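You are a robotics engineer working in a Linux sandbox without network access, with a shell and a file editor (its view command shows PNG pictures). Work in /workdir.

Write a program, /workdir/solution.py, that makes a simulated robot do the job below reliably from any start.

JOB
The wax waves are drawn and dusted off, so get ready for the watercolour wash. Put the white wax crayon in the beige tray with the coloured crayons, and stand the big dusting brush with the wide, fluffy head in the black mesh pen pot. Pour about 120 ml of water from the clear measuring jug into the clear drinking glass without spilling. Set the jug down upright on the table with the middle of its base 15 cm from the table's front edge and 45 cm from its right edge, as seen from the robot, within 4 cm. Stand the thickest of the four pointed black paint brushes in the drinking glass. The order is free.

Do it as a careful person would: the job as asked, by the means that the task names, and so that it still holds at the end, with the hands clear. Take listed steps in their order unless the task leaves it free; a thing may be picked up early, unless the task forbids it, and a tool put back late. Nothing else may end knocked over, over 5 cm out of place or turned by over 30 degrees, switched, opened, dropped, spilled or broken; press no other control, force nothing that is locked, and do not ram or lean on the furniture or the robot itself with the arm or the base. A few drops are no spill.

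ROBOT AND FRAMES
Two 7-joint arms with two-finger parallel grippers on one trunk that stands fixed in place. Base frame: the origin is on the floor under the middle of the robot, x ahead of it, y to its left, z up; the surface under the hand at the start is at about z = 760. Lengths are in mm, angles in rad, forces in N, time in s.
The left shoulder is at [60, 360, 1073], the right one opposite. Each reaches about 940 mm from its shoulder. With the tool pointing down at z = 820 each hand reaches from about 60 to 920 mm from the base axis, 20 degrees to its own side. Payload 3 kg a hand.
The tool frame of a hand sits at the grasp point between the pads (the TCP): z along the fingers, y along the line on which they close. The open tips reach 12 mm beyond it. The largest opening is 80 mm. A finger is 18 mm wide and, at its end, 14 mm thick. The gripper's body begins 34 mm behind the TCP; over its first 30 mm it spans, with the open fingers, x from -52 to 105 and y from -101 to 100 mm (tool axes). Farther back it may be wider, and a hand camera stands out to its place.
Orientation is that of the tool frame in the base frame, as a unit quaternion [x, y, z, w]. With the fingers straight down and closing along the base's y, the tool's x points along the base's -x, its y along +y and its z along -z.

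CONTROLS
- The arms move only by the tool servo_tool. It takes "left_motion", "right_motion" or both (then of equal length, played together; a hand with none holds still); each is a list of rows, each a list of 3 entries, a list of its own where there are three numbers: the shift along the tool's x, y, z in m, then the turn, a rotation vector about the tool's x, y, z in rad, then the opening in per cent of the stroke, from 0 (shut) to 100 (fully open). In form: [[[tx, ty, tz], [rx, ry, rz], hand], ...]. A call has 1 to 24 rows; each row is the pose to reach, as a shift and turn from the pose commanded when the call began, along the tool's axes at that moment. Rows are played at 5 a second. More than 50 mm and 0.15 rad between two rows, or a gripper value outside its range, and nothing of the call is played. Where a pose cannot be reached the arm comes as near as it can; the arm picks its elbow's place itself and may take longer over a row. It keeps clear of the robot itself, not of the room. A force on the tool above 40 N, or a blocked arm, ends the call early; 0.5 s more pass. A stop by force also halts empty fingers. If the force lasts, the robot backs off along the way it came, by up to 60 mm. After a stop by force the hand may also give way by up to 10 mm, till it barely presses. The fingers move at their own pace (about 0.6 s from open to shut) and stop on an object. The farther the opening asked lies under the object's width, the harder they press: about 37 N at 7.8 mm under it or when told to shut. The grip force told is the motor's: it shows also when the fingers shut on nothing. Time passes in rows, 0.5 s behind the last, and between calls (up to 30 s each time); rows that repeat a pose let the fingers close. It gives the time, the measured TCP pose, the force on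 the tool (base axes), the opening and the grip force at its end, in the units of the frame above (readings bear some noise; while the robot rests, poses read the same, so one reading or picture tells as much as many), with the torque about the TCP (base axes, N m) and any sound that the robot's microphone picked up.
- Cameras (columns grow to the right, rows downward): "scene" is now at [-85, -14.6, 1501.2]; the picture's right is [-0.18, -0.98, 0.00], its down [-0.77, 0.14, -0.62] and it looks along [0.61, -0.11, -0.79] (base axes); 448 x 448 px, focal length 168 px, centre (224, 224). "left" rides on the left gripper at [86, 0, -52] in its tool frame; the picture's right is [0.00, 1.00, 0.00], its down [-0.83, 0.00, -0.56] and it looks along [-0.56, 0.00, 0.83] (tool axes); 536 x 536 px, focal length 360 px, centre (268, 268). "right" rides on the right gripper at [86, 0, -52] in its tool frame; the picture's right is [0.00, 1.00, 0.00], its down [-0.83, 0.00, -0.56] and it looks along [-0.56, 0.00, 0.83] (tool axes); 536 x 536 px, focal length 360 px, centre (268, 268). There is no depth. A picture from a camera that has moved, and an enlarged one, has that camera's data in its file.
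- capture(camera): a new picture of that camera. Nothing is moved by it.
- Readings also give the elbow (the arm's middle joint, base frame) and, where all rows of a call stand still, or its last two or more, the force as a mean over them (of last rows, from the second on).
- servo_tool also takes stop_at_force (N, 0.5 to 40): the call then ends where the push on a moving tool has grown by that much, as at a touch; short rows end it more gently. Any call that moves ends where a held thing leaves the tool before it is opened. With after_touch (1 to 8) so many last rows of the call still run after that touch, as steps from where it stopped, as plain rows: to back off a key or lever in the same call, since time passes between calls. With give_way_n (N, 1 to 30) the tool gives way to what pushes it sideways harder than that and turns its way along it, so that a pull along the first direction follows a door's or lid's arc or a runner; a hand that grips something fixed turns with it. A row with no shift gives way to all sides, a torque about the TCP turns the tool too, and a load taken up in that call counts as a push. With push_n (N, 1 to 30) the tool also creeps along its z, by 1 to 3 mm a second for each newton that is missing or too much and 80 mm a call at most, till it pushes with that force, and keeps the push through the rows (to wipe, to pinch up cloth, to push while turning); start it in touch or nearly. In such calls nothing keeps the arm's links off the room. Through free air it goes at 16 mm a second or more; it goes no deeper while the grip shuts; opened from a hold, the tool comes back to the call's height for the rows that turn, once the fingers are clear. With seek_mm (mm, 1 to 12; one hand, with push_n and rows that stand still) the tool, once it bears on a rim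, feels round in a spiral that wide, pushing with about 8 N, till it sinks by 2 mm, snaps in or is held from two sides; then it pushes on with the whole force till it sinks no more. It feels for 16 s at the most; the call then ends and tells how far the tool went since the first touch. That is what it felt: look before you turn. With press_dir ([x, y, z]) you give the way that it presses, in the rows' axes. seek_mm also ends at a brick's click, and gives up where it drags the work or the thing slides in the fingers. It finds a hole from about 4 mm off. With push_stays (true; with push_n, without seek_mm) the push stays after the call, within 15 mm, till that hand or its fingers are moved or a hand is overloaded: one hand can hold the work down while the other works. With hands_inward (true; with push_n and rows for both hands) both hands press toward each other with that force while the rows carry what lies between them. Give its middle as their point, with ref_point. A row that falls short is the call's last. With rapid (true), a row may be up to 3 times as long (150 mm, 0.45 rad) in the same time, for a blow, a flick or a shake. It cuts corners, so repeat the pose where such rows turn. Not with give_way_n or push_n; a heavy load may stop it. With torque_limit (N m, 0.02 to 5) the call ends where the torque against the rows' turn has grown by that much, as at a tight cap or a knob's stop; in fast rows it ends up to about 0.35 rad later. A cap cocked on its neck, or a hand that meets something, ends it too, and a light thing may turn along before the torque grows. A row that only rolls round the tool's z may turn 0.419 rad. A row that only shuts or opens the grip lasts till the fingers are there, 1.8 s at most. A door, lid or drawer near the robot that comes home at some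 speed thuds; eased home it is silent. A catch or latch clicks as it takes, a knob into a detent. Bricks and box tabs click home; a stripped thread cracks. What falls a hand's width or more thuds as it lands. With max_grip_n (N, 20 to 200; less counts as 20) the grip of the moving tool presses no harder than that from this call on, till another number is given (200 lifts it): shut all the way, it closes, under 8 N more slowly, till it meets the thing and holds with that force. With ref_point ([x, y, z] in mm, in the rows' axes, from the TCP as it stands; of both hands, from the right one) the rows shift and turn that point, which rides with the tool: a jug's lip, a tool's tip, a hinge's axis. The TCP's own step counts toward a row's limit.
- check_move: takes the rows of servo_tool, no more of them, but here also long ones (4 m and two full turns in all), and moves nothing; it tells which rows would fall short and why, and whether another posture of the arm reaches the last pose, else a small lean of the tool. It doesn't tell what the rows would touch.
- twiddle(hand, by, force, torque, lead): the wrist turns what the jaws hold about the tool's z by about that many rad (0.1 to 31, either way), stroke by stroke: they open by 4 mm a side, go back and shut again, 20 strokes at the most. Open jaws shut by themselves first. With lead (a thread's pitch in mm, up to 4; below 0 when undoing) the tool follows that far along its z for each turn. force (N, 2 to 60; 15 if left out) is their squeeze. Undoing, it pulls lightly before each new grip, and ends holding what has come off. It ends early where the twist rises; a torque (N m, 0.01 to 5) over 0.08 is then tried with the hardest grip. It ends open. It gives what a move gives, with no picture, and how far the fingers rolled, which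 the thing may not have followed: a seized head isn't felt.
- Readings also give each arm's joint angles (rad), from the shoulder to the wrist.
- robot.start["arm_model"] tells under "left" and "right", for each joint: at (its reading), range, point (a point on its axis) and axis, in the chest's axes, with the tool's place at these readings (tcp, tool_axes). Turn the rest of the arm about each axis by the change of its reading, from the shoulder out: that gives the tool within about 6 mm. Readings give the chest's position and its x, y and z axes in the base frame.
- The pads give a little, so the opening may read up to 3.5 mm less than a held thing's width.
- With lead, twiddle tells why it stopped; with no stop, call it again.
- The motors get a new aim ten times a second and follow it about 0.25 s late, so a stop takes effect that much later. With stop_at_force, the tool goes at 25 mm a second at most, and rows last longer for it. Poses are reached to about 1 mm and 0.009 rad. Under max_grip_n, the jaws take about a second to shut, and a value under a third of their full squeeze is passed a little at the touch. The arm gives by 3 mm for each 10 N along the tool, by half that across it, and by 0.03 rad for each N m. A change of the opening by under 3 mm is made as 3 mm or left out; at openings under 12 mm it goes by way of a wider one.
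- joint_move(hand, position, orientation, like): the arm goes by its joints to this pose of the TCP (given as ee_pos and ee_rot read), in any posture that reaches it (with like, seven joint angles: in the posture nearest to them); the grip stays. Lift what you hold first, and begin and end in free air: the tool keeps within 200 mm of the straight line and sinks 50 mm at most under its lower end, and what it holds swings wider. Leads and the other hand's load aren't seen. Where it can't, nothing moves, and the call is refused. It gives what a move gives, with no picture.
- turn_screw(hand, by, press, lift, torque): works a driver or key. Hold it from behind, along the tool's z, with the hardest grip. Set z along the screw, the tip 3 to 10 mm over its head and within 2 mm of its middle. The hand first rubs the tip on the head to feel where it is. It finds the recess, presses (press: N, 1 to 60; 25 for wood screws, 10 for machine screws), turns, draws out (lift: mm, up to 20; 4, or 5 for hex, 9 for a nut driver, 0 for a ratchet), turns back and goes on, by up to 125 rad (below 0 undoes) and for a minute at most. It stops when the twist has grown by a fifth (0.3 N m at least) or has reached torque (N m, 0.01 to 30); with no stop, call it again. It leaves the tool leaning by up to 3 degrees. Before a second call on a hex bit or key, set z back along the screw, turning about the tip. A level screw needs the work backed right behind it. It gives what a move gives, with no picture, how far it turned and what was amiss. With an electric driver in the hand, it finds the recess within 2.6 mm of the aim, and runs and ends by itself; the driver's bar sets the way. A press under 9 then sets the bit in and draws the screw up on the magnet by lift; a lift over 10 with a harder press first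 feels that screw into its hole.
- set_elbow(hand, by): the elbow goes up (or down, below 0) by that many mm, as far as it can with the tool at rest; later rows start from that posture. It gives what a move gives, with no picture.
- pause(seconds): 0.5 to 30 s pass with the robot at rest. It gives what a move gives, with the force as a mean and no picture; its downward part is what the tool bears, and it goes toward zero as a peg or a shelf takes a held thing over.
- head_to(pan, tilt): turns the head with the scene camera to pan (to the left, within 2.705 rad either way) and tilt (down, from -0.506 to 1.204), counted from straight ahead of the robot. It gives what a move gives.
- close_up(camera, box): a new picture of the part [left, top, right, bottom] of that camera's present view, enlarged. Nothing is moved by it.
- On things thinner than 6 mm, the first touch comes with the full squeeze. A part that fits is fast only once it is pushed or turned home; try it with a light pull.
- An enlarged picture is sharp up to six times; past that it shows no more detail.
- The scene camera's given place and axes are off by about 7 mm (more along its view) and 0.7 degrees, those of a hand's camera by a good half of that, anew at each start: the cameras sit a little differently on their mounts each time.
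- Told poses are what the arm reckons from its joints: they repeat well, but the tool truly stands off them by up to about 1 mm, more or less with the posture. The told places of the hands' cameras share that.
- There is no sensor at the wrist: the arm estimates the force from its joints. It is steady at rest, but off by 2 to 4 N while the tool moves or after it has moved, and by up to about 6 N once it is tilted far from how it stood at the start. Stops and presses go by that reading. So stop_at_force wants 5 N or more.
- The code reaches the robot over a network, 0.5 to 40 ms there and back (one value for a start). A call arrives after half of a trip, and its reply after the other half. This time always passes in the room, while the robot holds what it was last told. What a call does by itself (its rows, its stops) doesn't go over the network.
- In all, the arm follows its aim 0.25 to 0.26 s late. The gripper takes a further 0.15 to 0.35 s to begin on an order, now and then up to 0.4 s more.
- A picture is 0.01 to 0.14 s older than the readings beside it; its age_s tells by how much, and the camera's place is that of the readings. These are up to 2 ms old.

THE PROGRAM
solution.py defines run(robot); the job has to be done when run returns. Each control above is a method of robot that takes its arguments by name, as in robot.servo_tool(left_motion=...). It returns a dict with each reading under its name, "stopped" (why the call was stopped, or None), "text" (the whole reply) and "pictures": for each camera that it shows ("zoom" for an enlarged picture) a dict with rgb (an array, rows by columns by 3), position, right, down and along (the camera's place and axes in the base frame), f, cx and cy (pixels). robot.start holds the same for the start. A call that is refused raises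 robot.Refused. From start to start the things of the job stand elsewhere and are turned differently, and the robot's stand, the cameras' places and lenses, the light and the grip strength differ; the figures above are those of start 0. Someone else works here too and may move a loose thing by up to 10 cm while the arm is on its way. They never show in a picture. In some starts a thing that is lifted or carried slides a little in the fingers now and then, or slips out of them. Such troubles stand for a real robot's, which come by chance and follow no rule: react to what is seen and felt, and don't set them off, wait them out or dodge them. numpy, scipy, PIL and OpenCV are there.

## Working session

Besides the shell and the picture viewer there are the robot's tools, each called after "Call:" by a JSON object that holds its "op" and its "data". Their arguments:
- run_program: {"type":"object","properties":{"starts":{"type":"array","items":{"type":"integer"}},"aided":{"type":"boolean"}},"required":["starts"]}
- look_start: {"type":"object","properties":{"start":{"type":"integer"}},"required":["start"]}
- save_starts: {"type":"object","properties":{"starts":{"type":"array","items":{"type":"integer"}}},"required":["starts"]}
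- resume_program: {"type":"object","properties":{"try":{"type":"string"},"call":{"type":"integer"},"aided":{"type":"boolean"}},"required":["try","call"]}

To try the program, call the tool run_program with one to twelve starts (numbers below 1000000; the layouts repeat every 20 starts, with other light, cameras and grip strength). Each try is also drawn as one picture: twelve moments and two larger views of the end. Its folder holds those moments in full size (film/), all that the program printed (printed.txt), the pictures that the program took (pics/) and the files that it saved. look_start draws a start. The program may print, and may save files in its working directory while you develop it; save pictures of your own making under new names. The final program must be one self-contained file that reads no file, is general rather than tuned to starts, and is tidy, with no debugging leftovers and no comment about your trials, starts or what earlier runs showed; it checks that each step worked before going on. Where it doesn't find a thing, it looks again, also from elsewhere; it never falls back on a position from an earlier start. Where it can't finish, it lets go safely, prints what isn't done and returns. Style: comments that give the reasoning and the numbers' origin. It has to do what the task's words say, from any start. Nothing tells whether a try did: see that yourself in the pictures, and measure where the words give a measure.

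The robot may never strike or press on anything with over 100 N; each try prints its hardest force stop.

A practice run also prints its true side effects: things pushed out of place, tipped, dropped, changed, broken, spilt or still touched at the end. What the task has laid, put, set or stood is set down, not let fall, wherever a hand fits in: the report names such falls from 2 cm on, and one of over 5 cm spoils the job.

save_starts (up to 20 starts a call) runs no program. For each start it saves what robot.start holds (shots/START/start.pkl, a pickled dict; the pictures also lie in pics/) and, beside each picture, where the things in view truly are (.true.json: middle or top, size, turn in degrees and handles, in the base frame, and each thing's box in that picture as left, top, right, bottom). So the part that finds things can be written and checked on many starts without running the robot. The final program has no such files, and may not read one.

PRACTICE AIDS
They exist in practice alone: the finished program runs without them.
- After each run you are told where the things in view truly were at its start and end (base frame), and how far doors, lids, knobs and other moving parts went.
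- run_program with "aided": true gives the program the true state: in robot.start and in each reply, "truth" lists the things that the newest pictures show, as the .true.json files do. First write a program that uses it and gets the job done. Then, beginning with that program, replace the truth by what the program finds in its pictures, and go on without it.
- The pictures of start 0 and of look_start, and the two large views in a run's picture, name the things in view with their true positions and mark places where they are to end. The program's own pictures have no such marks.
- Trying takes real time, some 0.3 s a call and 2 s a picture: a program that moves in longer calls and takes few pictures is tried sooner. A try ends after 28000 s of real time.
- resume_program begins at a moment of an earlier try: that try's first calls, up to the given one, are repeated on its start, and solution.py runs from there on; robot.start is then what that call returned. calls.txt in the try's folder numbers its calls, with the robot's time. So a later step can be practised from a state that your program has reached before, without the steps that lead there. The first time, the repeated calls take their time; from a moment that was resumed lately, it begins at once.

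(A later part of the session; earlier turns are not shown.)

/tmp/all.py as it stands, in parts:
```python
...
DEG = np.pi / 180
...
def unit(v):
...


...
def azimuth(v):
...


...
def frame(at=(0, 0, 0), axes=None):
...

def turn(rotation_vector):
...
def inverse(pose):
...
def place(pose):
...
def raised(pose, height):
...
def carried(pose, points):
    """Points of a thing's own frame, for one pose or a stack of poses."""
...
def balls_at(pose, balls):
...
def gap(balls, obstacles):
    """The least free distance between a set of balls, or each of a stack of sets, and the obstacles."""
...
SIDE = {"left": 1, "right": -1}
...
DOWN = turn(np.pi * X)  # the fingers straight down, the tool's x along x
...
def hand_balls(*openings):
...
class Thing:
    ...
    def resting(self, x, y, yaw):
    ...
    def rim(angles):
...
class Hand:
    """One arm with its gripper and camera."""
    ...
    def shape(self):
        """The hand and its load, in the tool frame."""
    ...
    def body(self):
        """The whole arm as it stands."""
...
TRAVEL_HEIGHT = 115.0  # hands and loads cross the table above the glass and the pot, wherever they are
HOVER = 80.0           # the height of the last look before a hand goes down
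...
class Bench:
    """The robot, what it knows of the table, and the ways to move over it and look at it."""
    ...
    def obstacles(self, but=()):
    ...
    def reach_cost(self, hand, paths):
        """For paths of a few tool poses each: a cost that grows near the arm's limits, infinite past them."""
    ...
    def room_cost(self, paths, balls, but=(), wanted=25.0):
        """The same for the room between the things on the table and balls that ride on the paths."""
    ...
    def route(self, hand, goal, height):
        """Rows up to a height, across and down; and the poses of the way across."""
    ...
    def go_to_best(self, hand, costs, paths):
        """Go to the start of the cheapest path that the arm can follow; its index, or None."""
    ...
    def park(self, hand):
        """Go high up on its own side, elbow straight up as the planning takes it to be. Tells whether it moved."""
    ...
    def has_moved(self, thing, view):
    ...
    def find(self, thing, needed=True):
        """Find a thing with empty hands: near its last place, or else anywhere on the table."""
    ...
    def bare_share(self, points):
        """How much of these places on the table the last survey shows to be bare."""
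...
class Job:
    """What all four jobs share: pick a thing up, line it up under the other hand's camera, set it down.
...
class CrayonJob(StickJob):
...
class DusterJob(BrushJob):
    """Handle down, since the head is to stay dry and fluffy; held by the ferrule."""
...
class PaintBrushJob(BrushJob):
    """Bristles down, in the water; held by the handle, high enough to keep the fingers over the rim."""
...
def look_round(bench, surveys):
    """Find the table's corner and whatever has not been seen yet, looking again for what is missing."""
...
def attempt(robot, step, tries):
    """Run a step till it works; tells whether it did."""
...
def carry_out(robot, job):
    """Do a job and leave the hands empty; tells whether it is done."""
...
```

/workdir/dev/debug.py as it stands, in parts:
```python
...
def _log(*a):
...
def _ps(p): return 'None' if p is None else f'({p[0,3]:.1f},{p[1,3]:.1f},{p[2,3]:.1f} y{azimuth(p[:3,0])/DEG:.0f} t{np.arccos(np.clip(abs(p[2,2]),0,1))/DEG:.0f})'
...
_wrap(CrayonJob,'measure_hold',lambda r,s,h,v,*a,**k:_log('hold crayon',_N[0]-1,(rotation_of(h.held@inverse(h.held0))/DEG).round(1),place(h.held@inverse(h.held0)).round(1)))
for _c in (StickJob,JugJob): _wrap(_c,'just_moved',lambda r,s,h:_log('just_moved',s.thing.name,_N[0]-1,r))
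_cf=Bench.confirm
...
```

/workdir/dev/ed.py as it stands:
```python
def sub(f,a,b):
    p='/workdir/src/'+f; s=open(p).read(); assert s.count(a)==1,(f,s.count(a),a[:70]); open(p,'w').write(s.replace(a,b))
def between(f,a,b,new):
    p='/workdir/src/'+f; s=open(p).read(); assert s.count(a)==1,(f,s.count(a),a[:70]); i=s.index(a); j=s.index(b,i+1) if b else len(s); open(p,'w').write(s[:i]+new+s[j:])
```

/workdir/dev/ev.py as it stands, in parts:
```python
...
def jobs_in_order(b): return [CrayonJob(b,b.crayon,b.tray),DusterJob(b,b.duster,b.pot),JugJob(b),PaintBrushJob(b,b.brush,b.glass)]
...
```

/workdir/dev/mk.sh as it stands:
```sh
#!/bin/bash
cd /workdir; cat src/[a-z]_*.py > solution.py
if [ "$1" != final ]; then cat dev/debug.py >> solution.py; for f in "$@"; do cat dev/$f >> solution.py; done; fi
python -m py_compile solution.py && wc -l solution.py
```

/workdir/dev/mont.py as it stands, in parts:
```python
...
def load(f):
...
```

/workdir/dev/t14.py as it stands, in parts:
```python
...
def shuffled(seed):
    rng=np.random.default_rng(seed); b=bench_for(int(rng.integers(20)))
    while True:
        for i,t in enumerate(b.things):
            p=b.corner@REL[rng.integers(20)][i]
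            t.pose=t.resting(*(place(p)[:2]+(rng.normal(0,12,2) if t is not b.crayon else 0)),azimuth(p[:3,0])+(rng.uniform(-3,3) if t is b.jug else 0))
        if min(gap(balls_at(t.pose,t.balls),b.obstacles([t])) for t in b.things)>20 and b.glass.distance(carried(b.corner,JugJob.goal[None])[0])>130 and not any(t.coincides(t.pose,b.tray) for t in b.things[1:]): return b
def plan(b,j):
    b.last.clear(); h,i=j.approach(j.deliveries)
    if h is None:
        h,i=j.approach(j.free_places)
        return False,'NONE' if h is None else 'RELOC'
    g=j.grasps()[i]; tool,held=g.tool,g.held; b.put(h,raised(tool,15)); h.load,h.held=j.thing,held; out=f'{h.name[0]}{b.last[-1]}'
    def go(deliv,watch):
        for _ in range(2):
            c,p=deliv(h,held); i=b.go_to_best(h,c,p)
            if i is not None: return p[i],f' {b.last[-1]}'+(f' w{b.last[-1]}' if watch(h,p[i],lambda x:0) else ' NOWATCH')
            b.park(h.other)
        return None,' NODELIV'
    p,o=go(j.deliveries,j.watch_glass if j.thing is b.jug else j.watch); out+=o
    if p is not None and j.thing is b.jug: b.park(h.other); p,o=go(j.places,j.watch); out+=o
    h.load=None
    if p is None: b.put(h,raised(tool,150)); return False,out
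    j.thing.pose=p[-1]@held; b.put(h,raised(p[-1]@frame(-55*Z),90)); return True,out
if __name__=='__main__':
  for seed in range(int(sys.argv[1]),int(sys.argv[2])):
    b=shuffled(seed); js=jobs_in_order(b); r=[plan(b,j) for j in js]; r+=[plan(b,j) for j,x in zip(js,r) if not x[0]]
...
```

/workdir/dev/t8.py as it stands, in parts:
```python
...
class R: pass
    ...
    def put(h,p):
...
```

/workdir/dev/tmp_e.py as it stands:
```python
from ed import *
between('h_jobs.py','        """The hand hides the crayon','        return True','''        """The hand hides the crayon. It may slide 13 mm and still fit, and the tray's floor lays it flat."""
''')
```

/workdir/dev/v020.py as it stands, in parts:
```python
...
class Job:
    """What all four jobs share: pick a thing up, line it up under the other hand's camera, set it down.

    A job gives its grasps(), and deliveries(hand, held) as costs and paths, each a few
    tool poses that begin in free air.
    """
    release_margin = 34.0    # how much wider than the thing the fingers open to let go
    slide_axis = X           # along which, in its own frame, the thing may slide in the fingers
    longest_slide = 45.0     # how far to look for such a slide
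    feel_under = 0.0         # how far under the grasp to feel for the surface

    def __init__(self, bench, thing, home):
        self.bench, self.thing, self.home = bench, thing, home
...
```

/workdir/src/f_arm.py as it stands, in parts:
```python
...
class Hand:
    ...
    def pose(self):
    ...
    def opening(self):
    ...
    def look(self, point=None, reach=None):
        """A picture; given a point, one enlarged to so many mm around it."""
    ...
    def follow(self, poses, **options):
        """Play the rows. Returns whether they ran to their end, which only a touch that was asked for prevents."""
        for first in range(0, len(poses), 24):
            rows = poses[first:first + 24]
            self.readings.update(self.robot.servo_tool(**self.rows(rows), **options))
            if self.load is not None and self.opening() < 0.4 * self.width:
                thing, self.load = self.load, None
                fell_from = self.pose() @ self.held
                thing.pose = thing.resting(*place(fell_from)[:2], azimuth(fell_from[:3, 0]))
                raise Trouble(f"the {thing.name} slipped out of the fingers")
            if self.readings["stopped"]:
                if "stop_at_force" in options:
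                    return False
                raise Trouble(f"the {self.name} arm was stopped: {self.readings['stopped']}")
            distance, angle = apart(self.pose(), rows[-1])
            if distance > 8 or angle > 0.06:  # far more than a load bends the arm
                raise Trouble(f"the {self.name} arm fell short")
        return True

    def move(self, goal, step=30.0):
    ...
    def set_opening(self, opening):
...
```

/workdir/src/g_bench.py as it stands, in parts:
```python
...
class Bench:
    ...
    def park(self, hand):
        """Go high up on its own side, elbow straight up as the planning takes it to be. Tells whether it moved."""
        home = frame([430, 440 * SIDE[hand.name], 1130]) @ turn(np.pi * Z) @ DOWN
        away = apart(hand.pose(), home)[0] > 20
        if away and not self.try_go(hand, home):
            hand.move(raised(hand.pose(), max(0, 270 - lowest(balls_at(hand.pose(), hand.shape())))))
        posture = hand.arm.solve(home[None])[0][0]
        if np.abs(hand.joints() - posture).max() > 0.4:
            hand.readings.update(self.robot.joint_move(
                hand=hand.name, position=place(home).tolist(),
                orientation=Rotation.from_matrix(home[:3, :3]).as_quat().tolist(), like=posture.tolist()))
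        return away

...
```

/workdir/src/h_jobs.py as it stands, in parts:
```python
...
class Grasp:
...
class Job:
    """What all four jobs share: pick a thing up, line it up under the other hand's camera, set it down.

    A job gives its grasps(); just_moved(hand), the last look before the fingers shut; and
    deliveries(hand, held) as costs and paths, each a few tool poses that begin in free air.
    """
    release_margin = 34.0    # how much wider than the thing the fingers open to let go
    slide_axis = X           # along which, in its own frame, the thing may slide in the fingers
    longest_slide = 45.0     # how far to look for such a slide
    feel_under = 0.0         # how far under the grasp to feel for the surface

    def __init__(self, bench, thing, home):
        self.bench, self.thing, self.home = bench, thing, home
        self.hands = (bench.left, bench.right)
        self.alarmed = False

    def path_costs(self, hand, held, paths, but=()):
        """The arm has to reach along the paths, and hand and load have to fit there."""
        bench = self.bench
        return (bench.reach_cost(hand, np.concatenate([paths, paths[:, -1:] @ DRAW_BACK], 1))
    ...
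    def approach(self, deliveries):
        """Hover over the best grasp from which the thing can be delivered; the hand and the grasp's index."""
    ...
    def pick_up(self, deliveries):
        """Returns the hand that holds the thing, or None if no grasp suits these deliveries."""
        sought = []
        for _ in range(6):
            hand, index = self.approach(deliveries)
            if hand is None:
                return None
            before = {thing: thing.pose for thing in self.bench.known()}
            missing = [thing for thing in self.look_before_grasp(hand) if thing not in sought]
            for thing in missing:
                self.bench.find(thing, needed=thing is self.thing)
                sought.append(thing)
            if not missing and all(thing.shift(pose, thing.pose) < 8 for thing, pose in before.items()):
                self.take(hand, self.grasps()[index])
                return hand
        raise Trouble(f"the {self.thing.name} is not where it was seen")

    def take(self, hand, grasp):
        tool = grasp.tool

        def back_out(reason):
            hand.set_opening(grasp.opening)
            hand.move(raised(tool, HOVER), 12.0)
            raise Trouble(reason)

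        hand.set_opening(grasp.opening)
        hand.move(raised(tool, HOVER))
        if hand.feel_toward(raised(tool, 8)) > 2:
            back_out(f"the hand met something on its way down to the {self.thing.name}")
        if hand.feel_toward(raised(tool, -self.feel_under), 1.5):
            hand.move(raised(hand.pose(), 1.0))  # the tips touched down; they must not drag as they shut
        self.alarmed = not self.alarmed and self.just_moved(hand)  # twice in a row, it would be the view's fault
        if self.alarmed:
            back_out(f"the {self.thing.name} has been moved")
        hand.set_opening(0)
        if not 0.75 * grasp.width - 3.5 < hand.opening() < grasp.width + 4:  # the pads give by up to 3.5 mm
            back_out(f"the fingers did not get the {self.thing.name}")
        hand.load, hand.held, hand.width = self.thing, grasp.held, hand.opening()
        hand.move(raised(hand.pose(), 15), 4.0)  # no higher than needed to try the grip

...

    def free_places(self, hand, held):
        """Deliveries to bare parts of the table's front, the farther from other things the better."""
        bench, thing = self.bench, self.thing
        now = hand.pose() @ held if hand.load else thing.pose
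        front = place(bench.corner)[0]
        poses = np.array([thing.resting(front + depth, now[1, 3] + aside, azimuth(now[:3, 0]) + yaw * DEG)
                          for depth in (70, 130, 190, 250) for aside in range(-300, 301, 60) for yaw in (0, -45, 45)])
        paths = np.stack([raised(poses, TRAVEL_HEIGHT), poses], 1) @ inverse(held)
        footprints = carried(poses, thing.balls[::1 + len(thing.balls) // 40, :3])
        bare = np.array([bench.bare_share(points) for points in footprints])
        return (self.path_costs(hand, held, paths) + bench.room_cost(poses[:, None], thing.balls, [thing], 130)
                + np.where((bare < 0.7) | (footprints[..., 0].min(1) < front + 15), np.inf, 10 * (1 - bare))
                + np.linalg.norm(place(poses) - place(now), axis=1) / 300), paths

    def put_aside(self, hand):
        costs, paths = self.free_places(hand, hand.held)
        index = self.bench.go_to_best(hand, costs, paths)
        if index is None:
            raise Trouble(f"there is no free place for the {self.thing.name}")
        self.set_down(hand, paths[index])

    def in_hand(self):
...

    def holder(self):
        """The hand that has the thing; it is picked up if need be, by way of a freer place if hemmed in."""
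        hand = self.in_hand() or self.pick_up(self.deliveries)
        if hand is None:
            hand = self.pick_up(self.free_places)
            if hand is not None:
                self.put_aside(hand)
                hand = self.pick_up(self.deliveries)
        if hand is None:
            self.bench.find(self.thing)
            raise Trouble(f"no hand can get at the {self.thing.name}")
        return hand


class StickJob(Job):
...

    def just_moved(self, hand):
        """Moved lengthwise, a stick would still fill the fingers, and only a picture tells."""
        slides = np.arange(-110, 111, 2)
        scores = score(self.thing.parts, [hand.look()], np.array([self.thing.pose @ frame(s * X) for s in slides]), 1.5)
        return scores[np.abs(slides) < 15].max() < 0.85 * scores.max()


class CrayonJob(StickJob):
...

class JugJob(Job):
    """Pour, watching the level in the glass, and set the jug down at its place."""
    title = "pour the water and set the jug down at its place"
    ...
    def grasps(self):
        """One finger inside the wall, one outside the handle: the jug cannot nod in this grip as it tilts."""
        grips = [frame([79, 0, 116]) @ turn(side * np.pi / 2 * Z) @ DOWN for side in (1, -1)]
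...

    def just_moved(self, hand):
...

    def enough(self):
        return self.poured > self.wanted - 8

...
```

```bash
cd /workdir/dev; cat > a.py <<'E'
from ed import *
sub('h_jobs.py','''    feel_under = 0.0         # how far under the grasp to feel for the surface
''','''    feel_under = 0.0         # how far under the grasp to feel for the surface
    first_lift = 15.0        # no higher than needed to try the grip
''')
sub('h_jobs.py','''hand.move(raised(hand.pose(), 15), 4.0)  # no higher than needed to try the grip''','''hand.move(raised(hand.pose(), self.first_lift), 4.0)''')
between('h_jobs.py','''    def free_places(self, hand, held):''','''    def put_aside(''','''    def site_costs(self, poses):
        """Of resting places for the thing: on the bare table, and the farther from other things the better."""
        bench, thing = self.bench, self.thing
        footprints = carried(poses, thing.balls[::1 + len(thing.balls) // 40, :3])
        bare = np.array([bench.bare_share(points) for points in footprints])
        on_table = footprints[..., 0].min(1) > place(bench.corner)[0] + 15
        return (bench.room_cost(poses[:, None], thing.balls, [thing], 130)
                + np.where(on_table & (bare > 0.7), 10 * (1 - bare), np.inf))

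    def free_places(self, hand, held):
        """Deliveries to free places near by."""
        now = hand.pose() @ held if hand.load else self.thing.pose
        front = place(self.bench.corner)[0]
        poses = np.array([self.thing.resting(front + depth, now[1, 3] + aside, azimuth(now[:3, 0]) + yaw * DEG)
                          for depth in (70, 130, 190, 250) for aside in range(-300, 301, 60) for yaw in (0, -45, 45)])
        paths = np.stack([raised(poses, TRAVEL_HEIGHT), poses], 1) @ inverse(held)
        return self.path_costs(hand, held, paths) + self.site_costs(poses) + np.linalg.norm(place(poses) - place(now), axis=1) / 300, paths

''')
between('h_jobs.py','''    def holder(self):''','''        if hand is None:
            self.bench.find(self.thing)''','''    def bring_within_reach(self):
        """Move a hemmed-in thing to a freer place, by whatever grasp fits. Tells whether there was one."""
        hand = self.pick_up(self.free_places)
        if hand is not None:
            self.put_aside(hand)
        return hand is not None

    def holder(self):
        """The hand that has the thing, which is picked up if need be."""
        hand = self.in_hand() or self.pick_up(self.deliveries)
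        if hand is None and self.bring_within_reach():
            hand = self.pick_up(self.deliveries)
''')
sub('h_jobs.py','''class JugJob(Job):''','''# One finger inside the wall, one outside the handle: the jug cannot nod in this grip as it tilts.
HANDLE_GRIPS = np.array([frame([79, 0, 116]) @ turn(side * np.pi / 2 * Z) @ DOWN for side in (1, -1)])


class JugShift(Job):
    """Where no hand can get at its handle, the jug is first drawn along the table by its rim."""
    first_lift = 4.0  # with the leading edge of its base off the table, it cannot tip over that edge

    def grasps(self):
        """Clear of the handle and the spout; a hand that leans along the rim reaches closer to its shoulder."""
        options = list(itertools.product((45, -45, 75, -75, 105, -105, 135, -135), (0, 25, -25), (90, -90)))
        grips = [turn(around * DEG * Z) @ frame([57, 0, 133]) @ turn(lean * DEG * X) @ turn(yaw * DEG * Z) @ DOWN
                 for around, lean, yaw in options]
        return [Grasp(self.thing.pose @ grip, inverse(grip), 3.0, 50.0, 10 * (1 + grip[2, 2])) for grip in grips]

    def deliveries(self, hand, held):
        """Straight toward the fingers, so that the jug trails, and far enough to free the handle."""
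        bench, way = self.bench, unit(place(inverse(held)) * [1, 1, 0])
        poses = np.array([[self.thing.pose @ frame(way * length * share) for share in (0.3, 0.65, 1)]
                          for length in (50, 90, 130, 170)])
        at_handle = np.min([bench.reach_cost(hand, grip) + bench.room_cost(grip, hand_balls(80), [self.thing])
                            for grip in (poses[:, -1:] @ grip for grip in HANDLE_GRIPS)], 0)
        paths = poses @ inverse(held)
        return self.path_costs(hand, held, paths) + self.site_costs(poses[:, -1]) + 2 * at_handle, paths

    def run(self):
        """Tells whether there was a way."""
        hand = self.pick_up(self.deliveries)
        if hand is None:
            return False
        costs, paths = self.deliveries(hand, hand.held)
        hand.load, goal = None, paths[costs.argmin()][-1]  # the table still bears it
        try:
            hand.move(raised(goal, self.first_lift), 4.0)
            hand.move(goal, 1.0)
        finally:
            self.thing.pose = hand.pose() @ hand.held
            hand.set_opening(50)
            hand.move(raised(hand.pose(), HOVER), 12.0)
        return True


class JugJob(Job):''')
between('h_jobs.py','''        """One finger inside the wall, one outside the handle: the jug cannot nod in this grip as it tilts."""''','''    def enough(self)''','''        return [Grasp(self.thing.pose @ grip, inverse(grip), 48.0, 80.0, 0.0) for grip in HANDLE_GRIPS]

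    def bring_within_reach(self):
        return JugShift(self.bench, self.thing, None).run()

''')
sub('h_jobs.py','''    def take(self, hand, grasp):
        tool = grasp.tool
''','''    def just_moved(self, hand):
        """A last look before the fingers shut."""
        return self.bench.has_moved(self.thing, hand.other.look())

    def take(self, hand, grasp):
        tool = grasp.tool
''')
sub('h_jobs.py','''    A job gives its grasps(); just_moved(hand), the last look before the fingers shut; and
    deliveries(hand, held) as costs and paths, each a few tool poses that begin in free air.''','''    A job gives its grasps(), and deliveries(hand, held) as costs and paths, each a few
    tool poses that begin in free air.''')
sub('f_arm.py','self.opening() < 0.4 * self.width:','self.opening() < 0.5 * self.width - 1:')
E
python a.py; sed -i 's/for _c in (StickJob,JugJob)/for _c in (StickJob,Job)/' debug.py
python - <<'E'
s=open('/workdir/dev/t14.py').read()
s=s.replace('''        h,i=j.approach(j.free_places)
        return False,'NONE' if h is None else 'RELOC'
''','''        if depth: return False,'STILL'
        k=JugShift(b,b.jug,None) if j.thing is b.jug else j; dl=k.deliveries if k is not j else j.free_places
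        t0=time.time(); h,i=k.approach(dl); t0=time.time()-t0
        if h is None: return False,'NONE'
        g=k.grasps()[i]; b.put(h,raised(g.tool,15)); h.load,h.held=j.thing,g.held; c,p=dl(h,g.held); old=j.thing.pose
        i=c.argmin() if k is not j else b.go_to_best(h,c,p); h.load=None
        if i is None: return False,'NOFREE'
        j.thing.pose=p[i][-1]@g.held; b.put(h,raised(p[i][-1],80)); r=plan(b,j,1)
        return r[0],f'RELOC({h.name[0]} {t0:.0f}s {(place(j.thing.pose)-place(old))[:2].round(0)}) '+r[1]
''').replace('def plan(b,j):','def plan(b,j,depth=0):').replace('range(int(sys.argv[1]),int(sys.argv[2]))','eval(sys.argv[1])')
s=s.replace("    while True:\n","    b.bare_share=lambda p:float(((p[:,0]<b.corner[0,3]+310)&(p[:,1]<b.corner[1,3]+1000)&(p[:,0]>b.corner[0,3])).mean())\n    while True:\n")
open('/workdir/dev/t14.py','w').write(s)
E
(python t14.py 2,4,5,14,17,33,38,41,50 > /tmp/p1.txt 2>&1 &) ; timeout 560 python t14.py 67,68,74,98,100,112,113,114,116 > /tmp/p2.txt 2>&1; sleep 10; cat /tmp/p1.txt /tmp/p2.txt
```

```text
2 l1.3 0.0 w0.7 | RELOC(l 2s [216. 223.]) l9.7 4.1 w2.4 | r0.2 0.0 w0.2 0.1 w4.5 | l0.4 0.0 w2.7
4 l0.8 0.1 w3.6 | RELOC(l 3s [223. 263.]) l2.3 0.9 w2.9 | r0.0 0.0 w0.5 0.0 w5.1 | l0.0 0.0 w1.7
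5 l1.0 0.0 w4.1 | RELOC(l 2s [181. 236.]) l7.3 1.1 w2.3 | r0.1 0.0 w0.4 0.2 w5.1 | l0.3 0.0 w1.9
14 l1.1 0.0 w5.3 | l2.4 0.2 w2.9 | RELOC(r 1s [26. 61.]) r0.4 0.0 w0.8 0.2 w5.4 | l0.0 0.0 w2.9
17 l0.7 0.1 w0.9 | RELOC(l 2s [-8.  0.]) STILL | r0.1 0.0 w0.2 0.0 w3.9 | RELOC(l 2s [-103.   29.]) l2.9 0.0 w1.1 | RELOC(l 1s [  0. -57.]) STILL
33 l1.3 0.0 w3.3 | RELOC(l 1s [158. 388.]) l0.1 0.1 w3.0 | RELOC(l 1s [ 69. -31.]) l1.6 0.0 w0.2 1.9 w3.9 | l0.2 0.2 w1.7
38 l2.0 0.8 w1.2 | RELOC(l 2s [233. 314.]) l2.0 0.3 w1.2 | RELOC(l 0s [68. 51.]) l0.5 0.0 w0.6 0.2 w4.0 | l0.0 0.0 w2.4
41 l1.2 0.2 w4.3 | r8.9 NODELIV | r0.4 0.0 w0.2 0.2 w5.1 | l0.5 0.0 w1.7 | r8.9 NODELIV
67 l1.4 0.0 w4.7 | l2.6 0.4 w2.9 | RELOC(l 1s [ 62. -31.]) l0.0 0.0 w0.3 0.1 w4.1 | l0.6 0.0 w2.1
68 l0.9 0.3 w0.9 | RELOC(l 1s [176. 368.]) l6.7 1.0 w2.6 | r0.1 0.0 w0.3 0.1 w5.1 | l0.0 0.0 w1.7
74 l1.1 0.0 w4.1 | RELOC(l 2s [5. 0.]) STILL | r0.1 0.0 w0.4 0.2 w5.4 | l1.4 0.0 w2.5 | RELOC(l 2s [196. 238.]) l1.9 1.2 w2.4
98 l1.0 0.0 w4.9 | l2.2 2.2 w2.9 | RELOC(l 1s [ 72. -30.]) l0.7 0.0 w3.3 0.8 w3.9 | l0.0 0.0 w1.7
100 l0.6 0.0 w3.4 | l0.1 0.1 w3.0 | RELOC(l 1s [-6. 15.]) l0.1 0.0 w0.2 0.2 w4.0 | l3.4 0.0 w1.7
112 l0.7 0.7 w4.5 | l4.1 0.3 w2.9 | RELOC(r 1s [17. 83.]) r0.2 0.0 w2.2 0.2 w5.6 | l2.0 0.0 w2.3
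113 l0.9 0.1 w4.3 | NONE | r0.2 0.0 w0.5 0.1 w4.5 | l2.8 0.5 w0.9 | RELOC(l 2s [205. 583.]) l3.9 1.4 w0.8
114 l1.4 0.0 w6.8 | NONE | r1.1 0.0 w0.4 0.2 w5.4 | l0.0 0.0 w2.9 | l7.8 3.9 w1.2
116 l1.3 0.3 w4.0 | l1.7 0.4 w2.9 | RELOC(l 0s [-15.  89.]) l1.8 NODELIV | l0.0 0.0 w1.8 | RELOC(l 1s [ 47. -17.]) STILL
```

```bash
cd /workdir/dev; cat > a.py <<'E'
from ed import *
between('h_jobs.py','''    def site_costs(self, poses):''','''    def put_aside(''','''    def site_costs(self, hand, poses):
        """Of resting places for the thing: on the bare table, with room to pick it up by the best grasp."""
        bench, thing = self.bench, self.thing
        footprints = carried(poses, thing.balls[::1 + len(thing.balls) // 40, :3])
        bare = np.array([bench.bare_share(points) for points in footprints])
        on_table = footprints[..., 0].min(1) > place(bench.corner)[0] + 15
        tools = [poses[:, None] @ inverse(grasp.held) for grasp in self.grasps() if grasp.cost == 0]
        again = np.min([bench.reach_cost(hand, tool) + bench.room_cost(tool, hand_balls(80), [thing]) for tool in tools], 0)
        return (bench.room_cost(poses[:, None], thing.balls, [thing], 60) + 2 * np.minimum(again, 10)
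                + np.where(on_table & (bare > 0.7), 10 * (1 - bare), np.inf))

    def free_places(self, hand, held):
        """Deliveries to free places, the nearer the better."""
        now = hand.pose() @ held if hand.load else self.thing.pose
        front = place(self.bench.corner)[0]
        poses = np.array([self.thing.resting(front + depth, now[1, 3] + aside, azimuth(now[:3, 0]) + yaw * DEG)
                          for depth in (70, 140, 210) for aside in range(-300, 301, 75) for yaw in range(0, 360, 60)])
        paths = np.stack([raised(poses, TRAVEL_HEIGHT), poses], 1) @ inverse(held)
        far = np.linalg.norm(place(poses) - place(now), axis=1) / 300
        return self.path_costs(hand, held, paths) + self.site_costs(hand, poses) + far, paths

''')
between('h_jobs.py','''        bench, way = self.bench, unit(place(inverse(held))''','''    def run(self):
        """Tells whether there was a way."""''','''        way = unit(place(inverse(held)) * [1, 1, 0])
        poses = np.array([[self.thing.pose @ frame(way * length * share) for share in (0.3, 0.65, 1)]
                          for length in (50, 90, 130, 170)])
        paths = poses @ inverse(held)
        return self.path_costs(hand, held, paths) + self.jug_job.site_costs(hand, poses[:, -1]), paths

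''')
sub('h_jobs.py','''it cannot tip over that edge

''','''it cannot tip over that edge

    def __init__(self, jug_job):
        super().__init__(jug_job.bench, jug_job.thing, None)
        self.jug_job, self.hands = jug_job, jug_job.hands

''')
sub('h_jobs.py','JugShift(self.bench, self.thing, None)','JugShift(self)')
E
python a.py; sed -i 's/JugShift(b,b.jug,None)/JugShift(j)/' t14.py
(python t14.py 2,4,5,14,17,33,38,41,50 > /tmp/p1.txt 2>&1 &) ; timeout 560 python t14.py 67,68,74,98,100,112,113,114,116 > /tmp/p2.txt 2>&1; sleep 25; cat /tmp/p1.txt /tmp/p2.txt
cat > a.py <<'E'
from t14 import *
b=shuffled(41); js=jobs_in_order(b); plan(b,js[0]); j=js[1]
h,i=j.approach(j.deliveries); g=j.grasps()[i]; b.put(h,raised(g.tool,15)); h.load,h.held=j.thing,g.held
c,p=j.deliveries(h,g.held); print(c.round(1), place(g.tool), g.tool[:3,2], g.opening)
for ht in (115,170,225,305):
    rows,over=b.route(h,p[c.argmin()][0],ht); w=balls_at(np.array(rows),h.shape())
    print(ht,gap(w,b.obstacles()).round(0)[:12],gap(w,b.obstacles()).min(),gap(w,h.other.body()).min(),gap(balls_at(over,h.shape()),b.obstacles()).min())
E
python a.py
```

```text
2 l1.3 0.0 w0.7 | RELOC(l 4s [212. 216.]) l0.7 0.7 w3.0 | r0.2 0.0 w0.6 0.1 w4.5 | l0.4 0.0 w2.7
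4 l0.8 0.1 w3.6 | RELOC(l 3s [223. 263.]) l0.9 0.9 w2.9 | r0.0 0.0 w0.5 0.0 w5.1 | l0.0 0.0 w1.7
5 l1.0 0.0 w4.1 | RELOC(l 4s [181. 236.]) l0.7 0.7 w3.0 | r0.1 0.0 w0.4 0.2 w5.1 | l0.3 0.0 w1.9
14 l1.1 0.0 w5.3 | l2.4 0.2 w2.9 | RELOC(r 2s [26. 61.]) r0.3 0.0 w0.3 0.2 w5.6 | l0.0 0.0 w2.9
17 l0.7 0.1 w0.9 | RELOC(l 3s [183. 275.]) l3.1 2.1 w2.9 | r0.1 0.0 w0.2 0.0 w3.9 | RELOC(l 6s [ -33. -150.]) l1.5 NODELIV | l1.5 NODELIV
33 l1.3 0.0 w3.3 | RELOC(l 2s [158. 388.]) l0.1 0.1 w3.0 | RELOC(r 1s [ 69. -31.]) r0.2 0.0 w0.5 0.1 w4.5 | l0.2 0.2 w1.7
38 l2.0 0.8 w1.2 | RELOC(l 2s [232. 310.]) l0.5 0.5 w3.1 | RELOC(r 0s [68. 51.]) r0.5 0.0 w0.9 0.4 w5.4 | l0.0 0.0 w2.4
67 l1.4 0.0 w4.7 | l2.6 0.4 w2.9 | RELOC(r 1s [ 62. -31.]) r0.5 0.0 w0.5 0.4 w5.4 | l0.6 0.0 w2.1
68 l0.9 0.3 w0.9 | RELOC(r 2s [176. 368.]) l4.1 1.0 w2.9 | r0.1 0.0 w0.3 0.1 w5.1 | l0.0 0.0 w1.7
74 l1.1 0.0 w4.1 | RELOC(l 6s [199. 235.]) l3.5 0.4 w3.0 | r0.1 0.0 w0.6 0.2 w5.4 | l1.4 0.0 w2.5
98 l1.0 0.0 w4.9 | l2.2 2.2 w2.9 | RELOC(r 1s [ 72. -30.]) r0.3 0.0 w0.3 0.2 w5.1 | l0.0 0.0 w1.7
100 l0.6 0.0 w3.4 | l0.1 0.1 w3.0 | RELOC(r 1s [-6. 15.]) r0.3 0.0 w0.4 0.4 w5.0 | l3.4 0.0 w1.7
112 l0.7 0.7 w4.5 | l4.1 0.3 w2.9 | RELOC(r 1s [17. 83.]) r0.2 0.0 w2.2 0.2 w5.6 | l2.0 0.0 w2.3
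113 l0.9 0.1 w4.3 | NONE | r0.2 0.0 w0.5 0.1 w4.5 | l2.8 0.5 w0.9 | RELOC(l 2s [204. 579.]) l0.1 0.1 w2.9
114 l1.4 0.0 w6.8 | NONE | r1.1 0.0 w0.4 0.2 w5.4 | l0.0 0.0 w2.9 | l7.8 3.9 w1.2
116 l1.3 0.3 w4.0 | l1.7 0.4 w2.9 | RELOC(r 0s [61. 63.]) r0.4 0.0 w0.3 0.4 w5.0 | l0.0 0.0 w1.8
[inf inf inf inf inf 5.2 3.1 3.1 5.  inf inf inf inf inf inf inf inf inf inf inf inf inf inf inf] [317.32  83.7  774.51] [-0. -0. -1.] 50
115 [ 9.  9. 11. 15. 20. 25. 31. 36. 40. 43. 46. 49.] 8.613484174605055 -8.985120309968433 30.29327091837747
170 [ 9.  9. 12. 16. 21. 27. 33. 37. 41. 44. 47. 51.] 8.608499647656458 -34.2849569214857 72.18597959703958
225 [ 9.  9. 12. 16. 21. 28. 34. 38. 42. 45. 48. 52.] 8.60616732559457 -46.03451182541425 126.70331988418842
305 [ 9.  9. 12. 16. 22. 28. 34. 38. 42. 45. 49. 53.] 8.605166258115155 -34.22829478818086 206.44134204708953
```

```bash
cd /workdir/dev; cat /tmp/p1.txt | tail -2; python - <<'E'
from ed import *
sub('g_bench.py','frame([430, 440 * SIDE[hand.name], 1130])','frame([400, 560 * SIDE[hand.name], 1150])')
E
cat > a.py <<'E'
from t14 import *
b=shuffled(17); js=jobs_in_order(b); print([plan(b,j) for j in js]); j=js[3]
h,i=j.approach(j.deliveries); g=j.grasps()[i]; b.put(h,raised(g.tool,15)); h.load,h.held=j.thing,g.held
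c,p=j.deliveries(h,g.held); print(c.round(1), place(g.tool), g.tool[:3,2], g.opening)
for ht in (115,170,225,305):
    rows,over=b.route(h,p[c.argmin()][0],ht); w=balls_at(np.array(rows),h.shape())
    print(ht,gap(w,b.obstacles()).round(0)[:22],gap(w,b.obstacles()).min(),gap(w,h.other.body()).min(),gap(balls_at(over,h.shape()),b.obstacles()).min())
print([(t.name,place(t.pose).round(0),round(azimuth(t.pose[:3,0])/DEG)) for t in b.things])
E
python a.py & python t14.py 41,; wait
```

```text
41 l1.2 0.2 w4.3 | r8.9 NODELIV | r0.4 0.0 w0.2 0.2 w5.1 | l0.5 0.0 w1.7 | r8.9 NODELIV
50 l0.6 0.0 w2.5 | l3.5 0.1 w3.0 | RELOC(r 0s [61. 43.]) r0.3 0.0 w0.4 0.4 w5.0 | l2.9 0.1 w2.2
41 l1.2 0.2 w4.3 | r7.2 1.4 w1.5 | r0.4 0.0 w0.3 0.2 w5.1 | l0.5 0.0 w1.7
[(True, 'l0.7 0.1 w0.9'), (True, 'RELOC(l 4s [183. 275.]) l3.1 2.1 w2.9'), (True, 'r0.1 0.0 w0.8 0.0 w5.1'), (True, 'RELOC(l 5s [-52.  22.]) r4.5 0.7 w1.1')]
[0.1 0.3 0.7 1.1 1.4 1.5 1.4 1.4 2.5 inf inf inf 3.4 1.8 1.  1.1 1.4 1.5 1.4 1.2 0.8 0.4 0.1 0. ] [569.97 164.86 897.32] [-0.42  0.   -0.91] 50
115 [12. 13. 13. 13. 14. 14. 15. 14. 16. 21. 26. 29. 30. 34. 37. 41. 45. 48. 48. 48.] 12.010721425479918 542.8320936133525 28.9153904757405
170 [12. 13. 13. 13. 14. 14. 15. 15. 18. 23. 30. 37. 45. 52. 60. 68. 76. 80. 80. 81. 81. 82.] 12.02275701759072 536.5565130682767 79.61738223297048
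225 [ 12.  13.  13.  13.  14.  14.  14.  15.  19.  25.  32.  39.  47.  55.  63.  71.  80.  88.  96. 105. 113. 122.] 12.029004081484924 532.5955808264242 133.595211002896
305 [ 12.  13.  13.  13.  14.  14.  14.  15.  20.  25.  32.  40.  48.  56.  64.  73.  81.  89.  98. 106. 115. 123.] 12.031639370830174 531.2534808197695 213.0152199239375
[('tray', array([442., 442., 760.]), -1), ('pen pot', array([646., 435., 760.]), -90), ('jug', array([ 520., -150.,  760.]), 30), ('glass', array([536., 165., 760.]), 151), ('dusting brush', array([631., 435., 856.]), -180), ('thick paint brush', array([562., 165., 877.]), 180), ('white crayon', array([471., 441., 766.]), 51)]
```

```bash
cd /workdir/dev; cat > x3.py <<'E'

def _which(robot):
    for k in range(20):
        s=_pk.load(open(f'/workdir/shots/{k}/start.pkl','rb'))
        if np.allclose(s['left_ee_pos'],robot.start['left_ee_pos'],atol=1.5) and np.allclose(s['right_ee_pos'],robot.start['right_ee_pos'],atol=1.5): return k
def _inject_slips(names,rng,lo=.3,hi=1.):
    f=Hand.follow; todo=list(names)
    def follow(h,poses,**o):
        if h.load is not None and h.load.name in todo and len(poses)>18:
            todo.remove(h.load.name); r=int(len(poses)*rng.uniform(lo,hi)); f(h,poses[:r])
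            _log('INJECT slip',h.load.name,_ps(h.pose()@h.held)); h.asked_opening=h.width+14; f(h,[h.pose()]*5); h.asked_opening=0
            return f(h,[h.pose()]*6) and f(h,poses[r:])
        return f(h,poses,**o)
    Hand.follow=follow
def _inject_shift(names,rng):
    t=Job.take; todo=list(names)
    def take(j,h,g):
        if j.thing.name in todo:
            todo.remove(j.thing.name); s=rng.choice([-1,1])*rng.uniform(25,50); d=frame(j.thing.pose[:3,0]*[1,1,0]*s)
            _log('INJECT shift',j.thing.name,s); j.thing.pose=d@j.thing.pose; g=replace(g,tool=d@g.tool)
        return t(j,h,g)
    Job.take=take
def _x(robot):
    k=_which(robot); rng=np.random.default_rng(k+_SEED); b=Bench(robot); look_round(b,3)
    c,d,j,p=CrayonJob(b,b.crayon,b.tray),DusterJob(b,b.duster,b.pot),JugJob(b),PaintBrushJob(b,b.brush,b.glass); j.poured=120
    jobs=_scenario(k,rng,robot,b,c,d,j,p)
    again=[x for x in jobs if not carry_out(robot,x)]; print('undone',[x.title for x in again if not carry_out(robot,x)])
    for h in (b.left,b.right): attempt(robot,lambda:b.park(h),2)
_run=_x
E
cat > x4.py <<'E'
_SEED=0
def _scenario(k,rng,robot,b,c,d,j,p):
    S=[b.crayon.name,b.duster.name,b.brush.name]
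    if k in (3,13):
        attempt(robot,lambda:print('shift',j.bring_within_reach()),2); _inject_shift(S,rng); return [j,c,d,p]
    if k==9:
        for x in (d,p,c): attempt(robot,lambda:print('reloc',x.bring_within_reach()),2); carry_out(robot,x)
        return []
    _inject_slips(S,rng); return [c,d,p]
E
./mk.sh x3.py x4.py
```

```text
1871 solution.py
```

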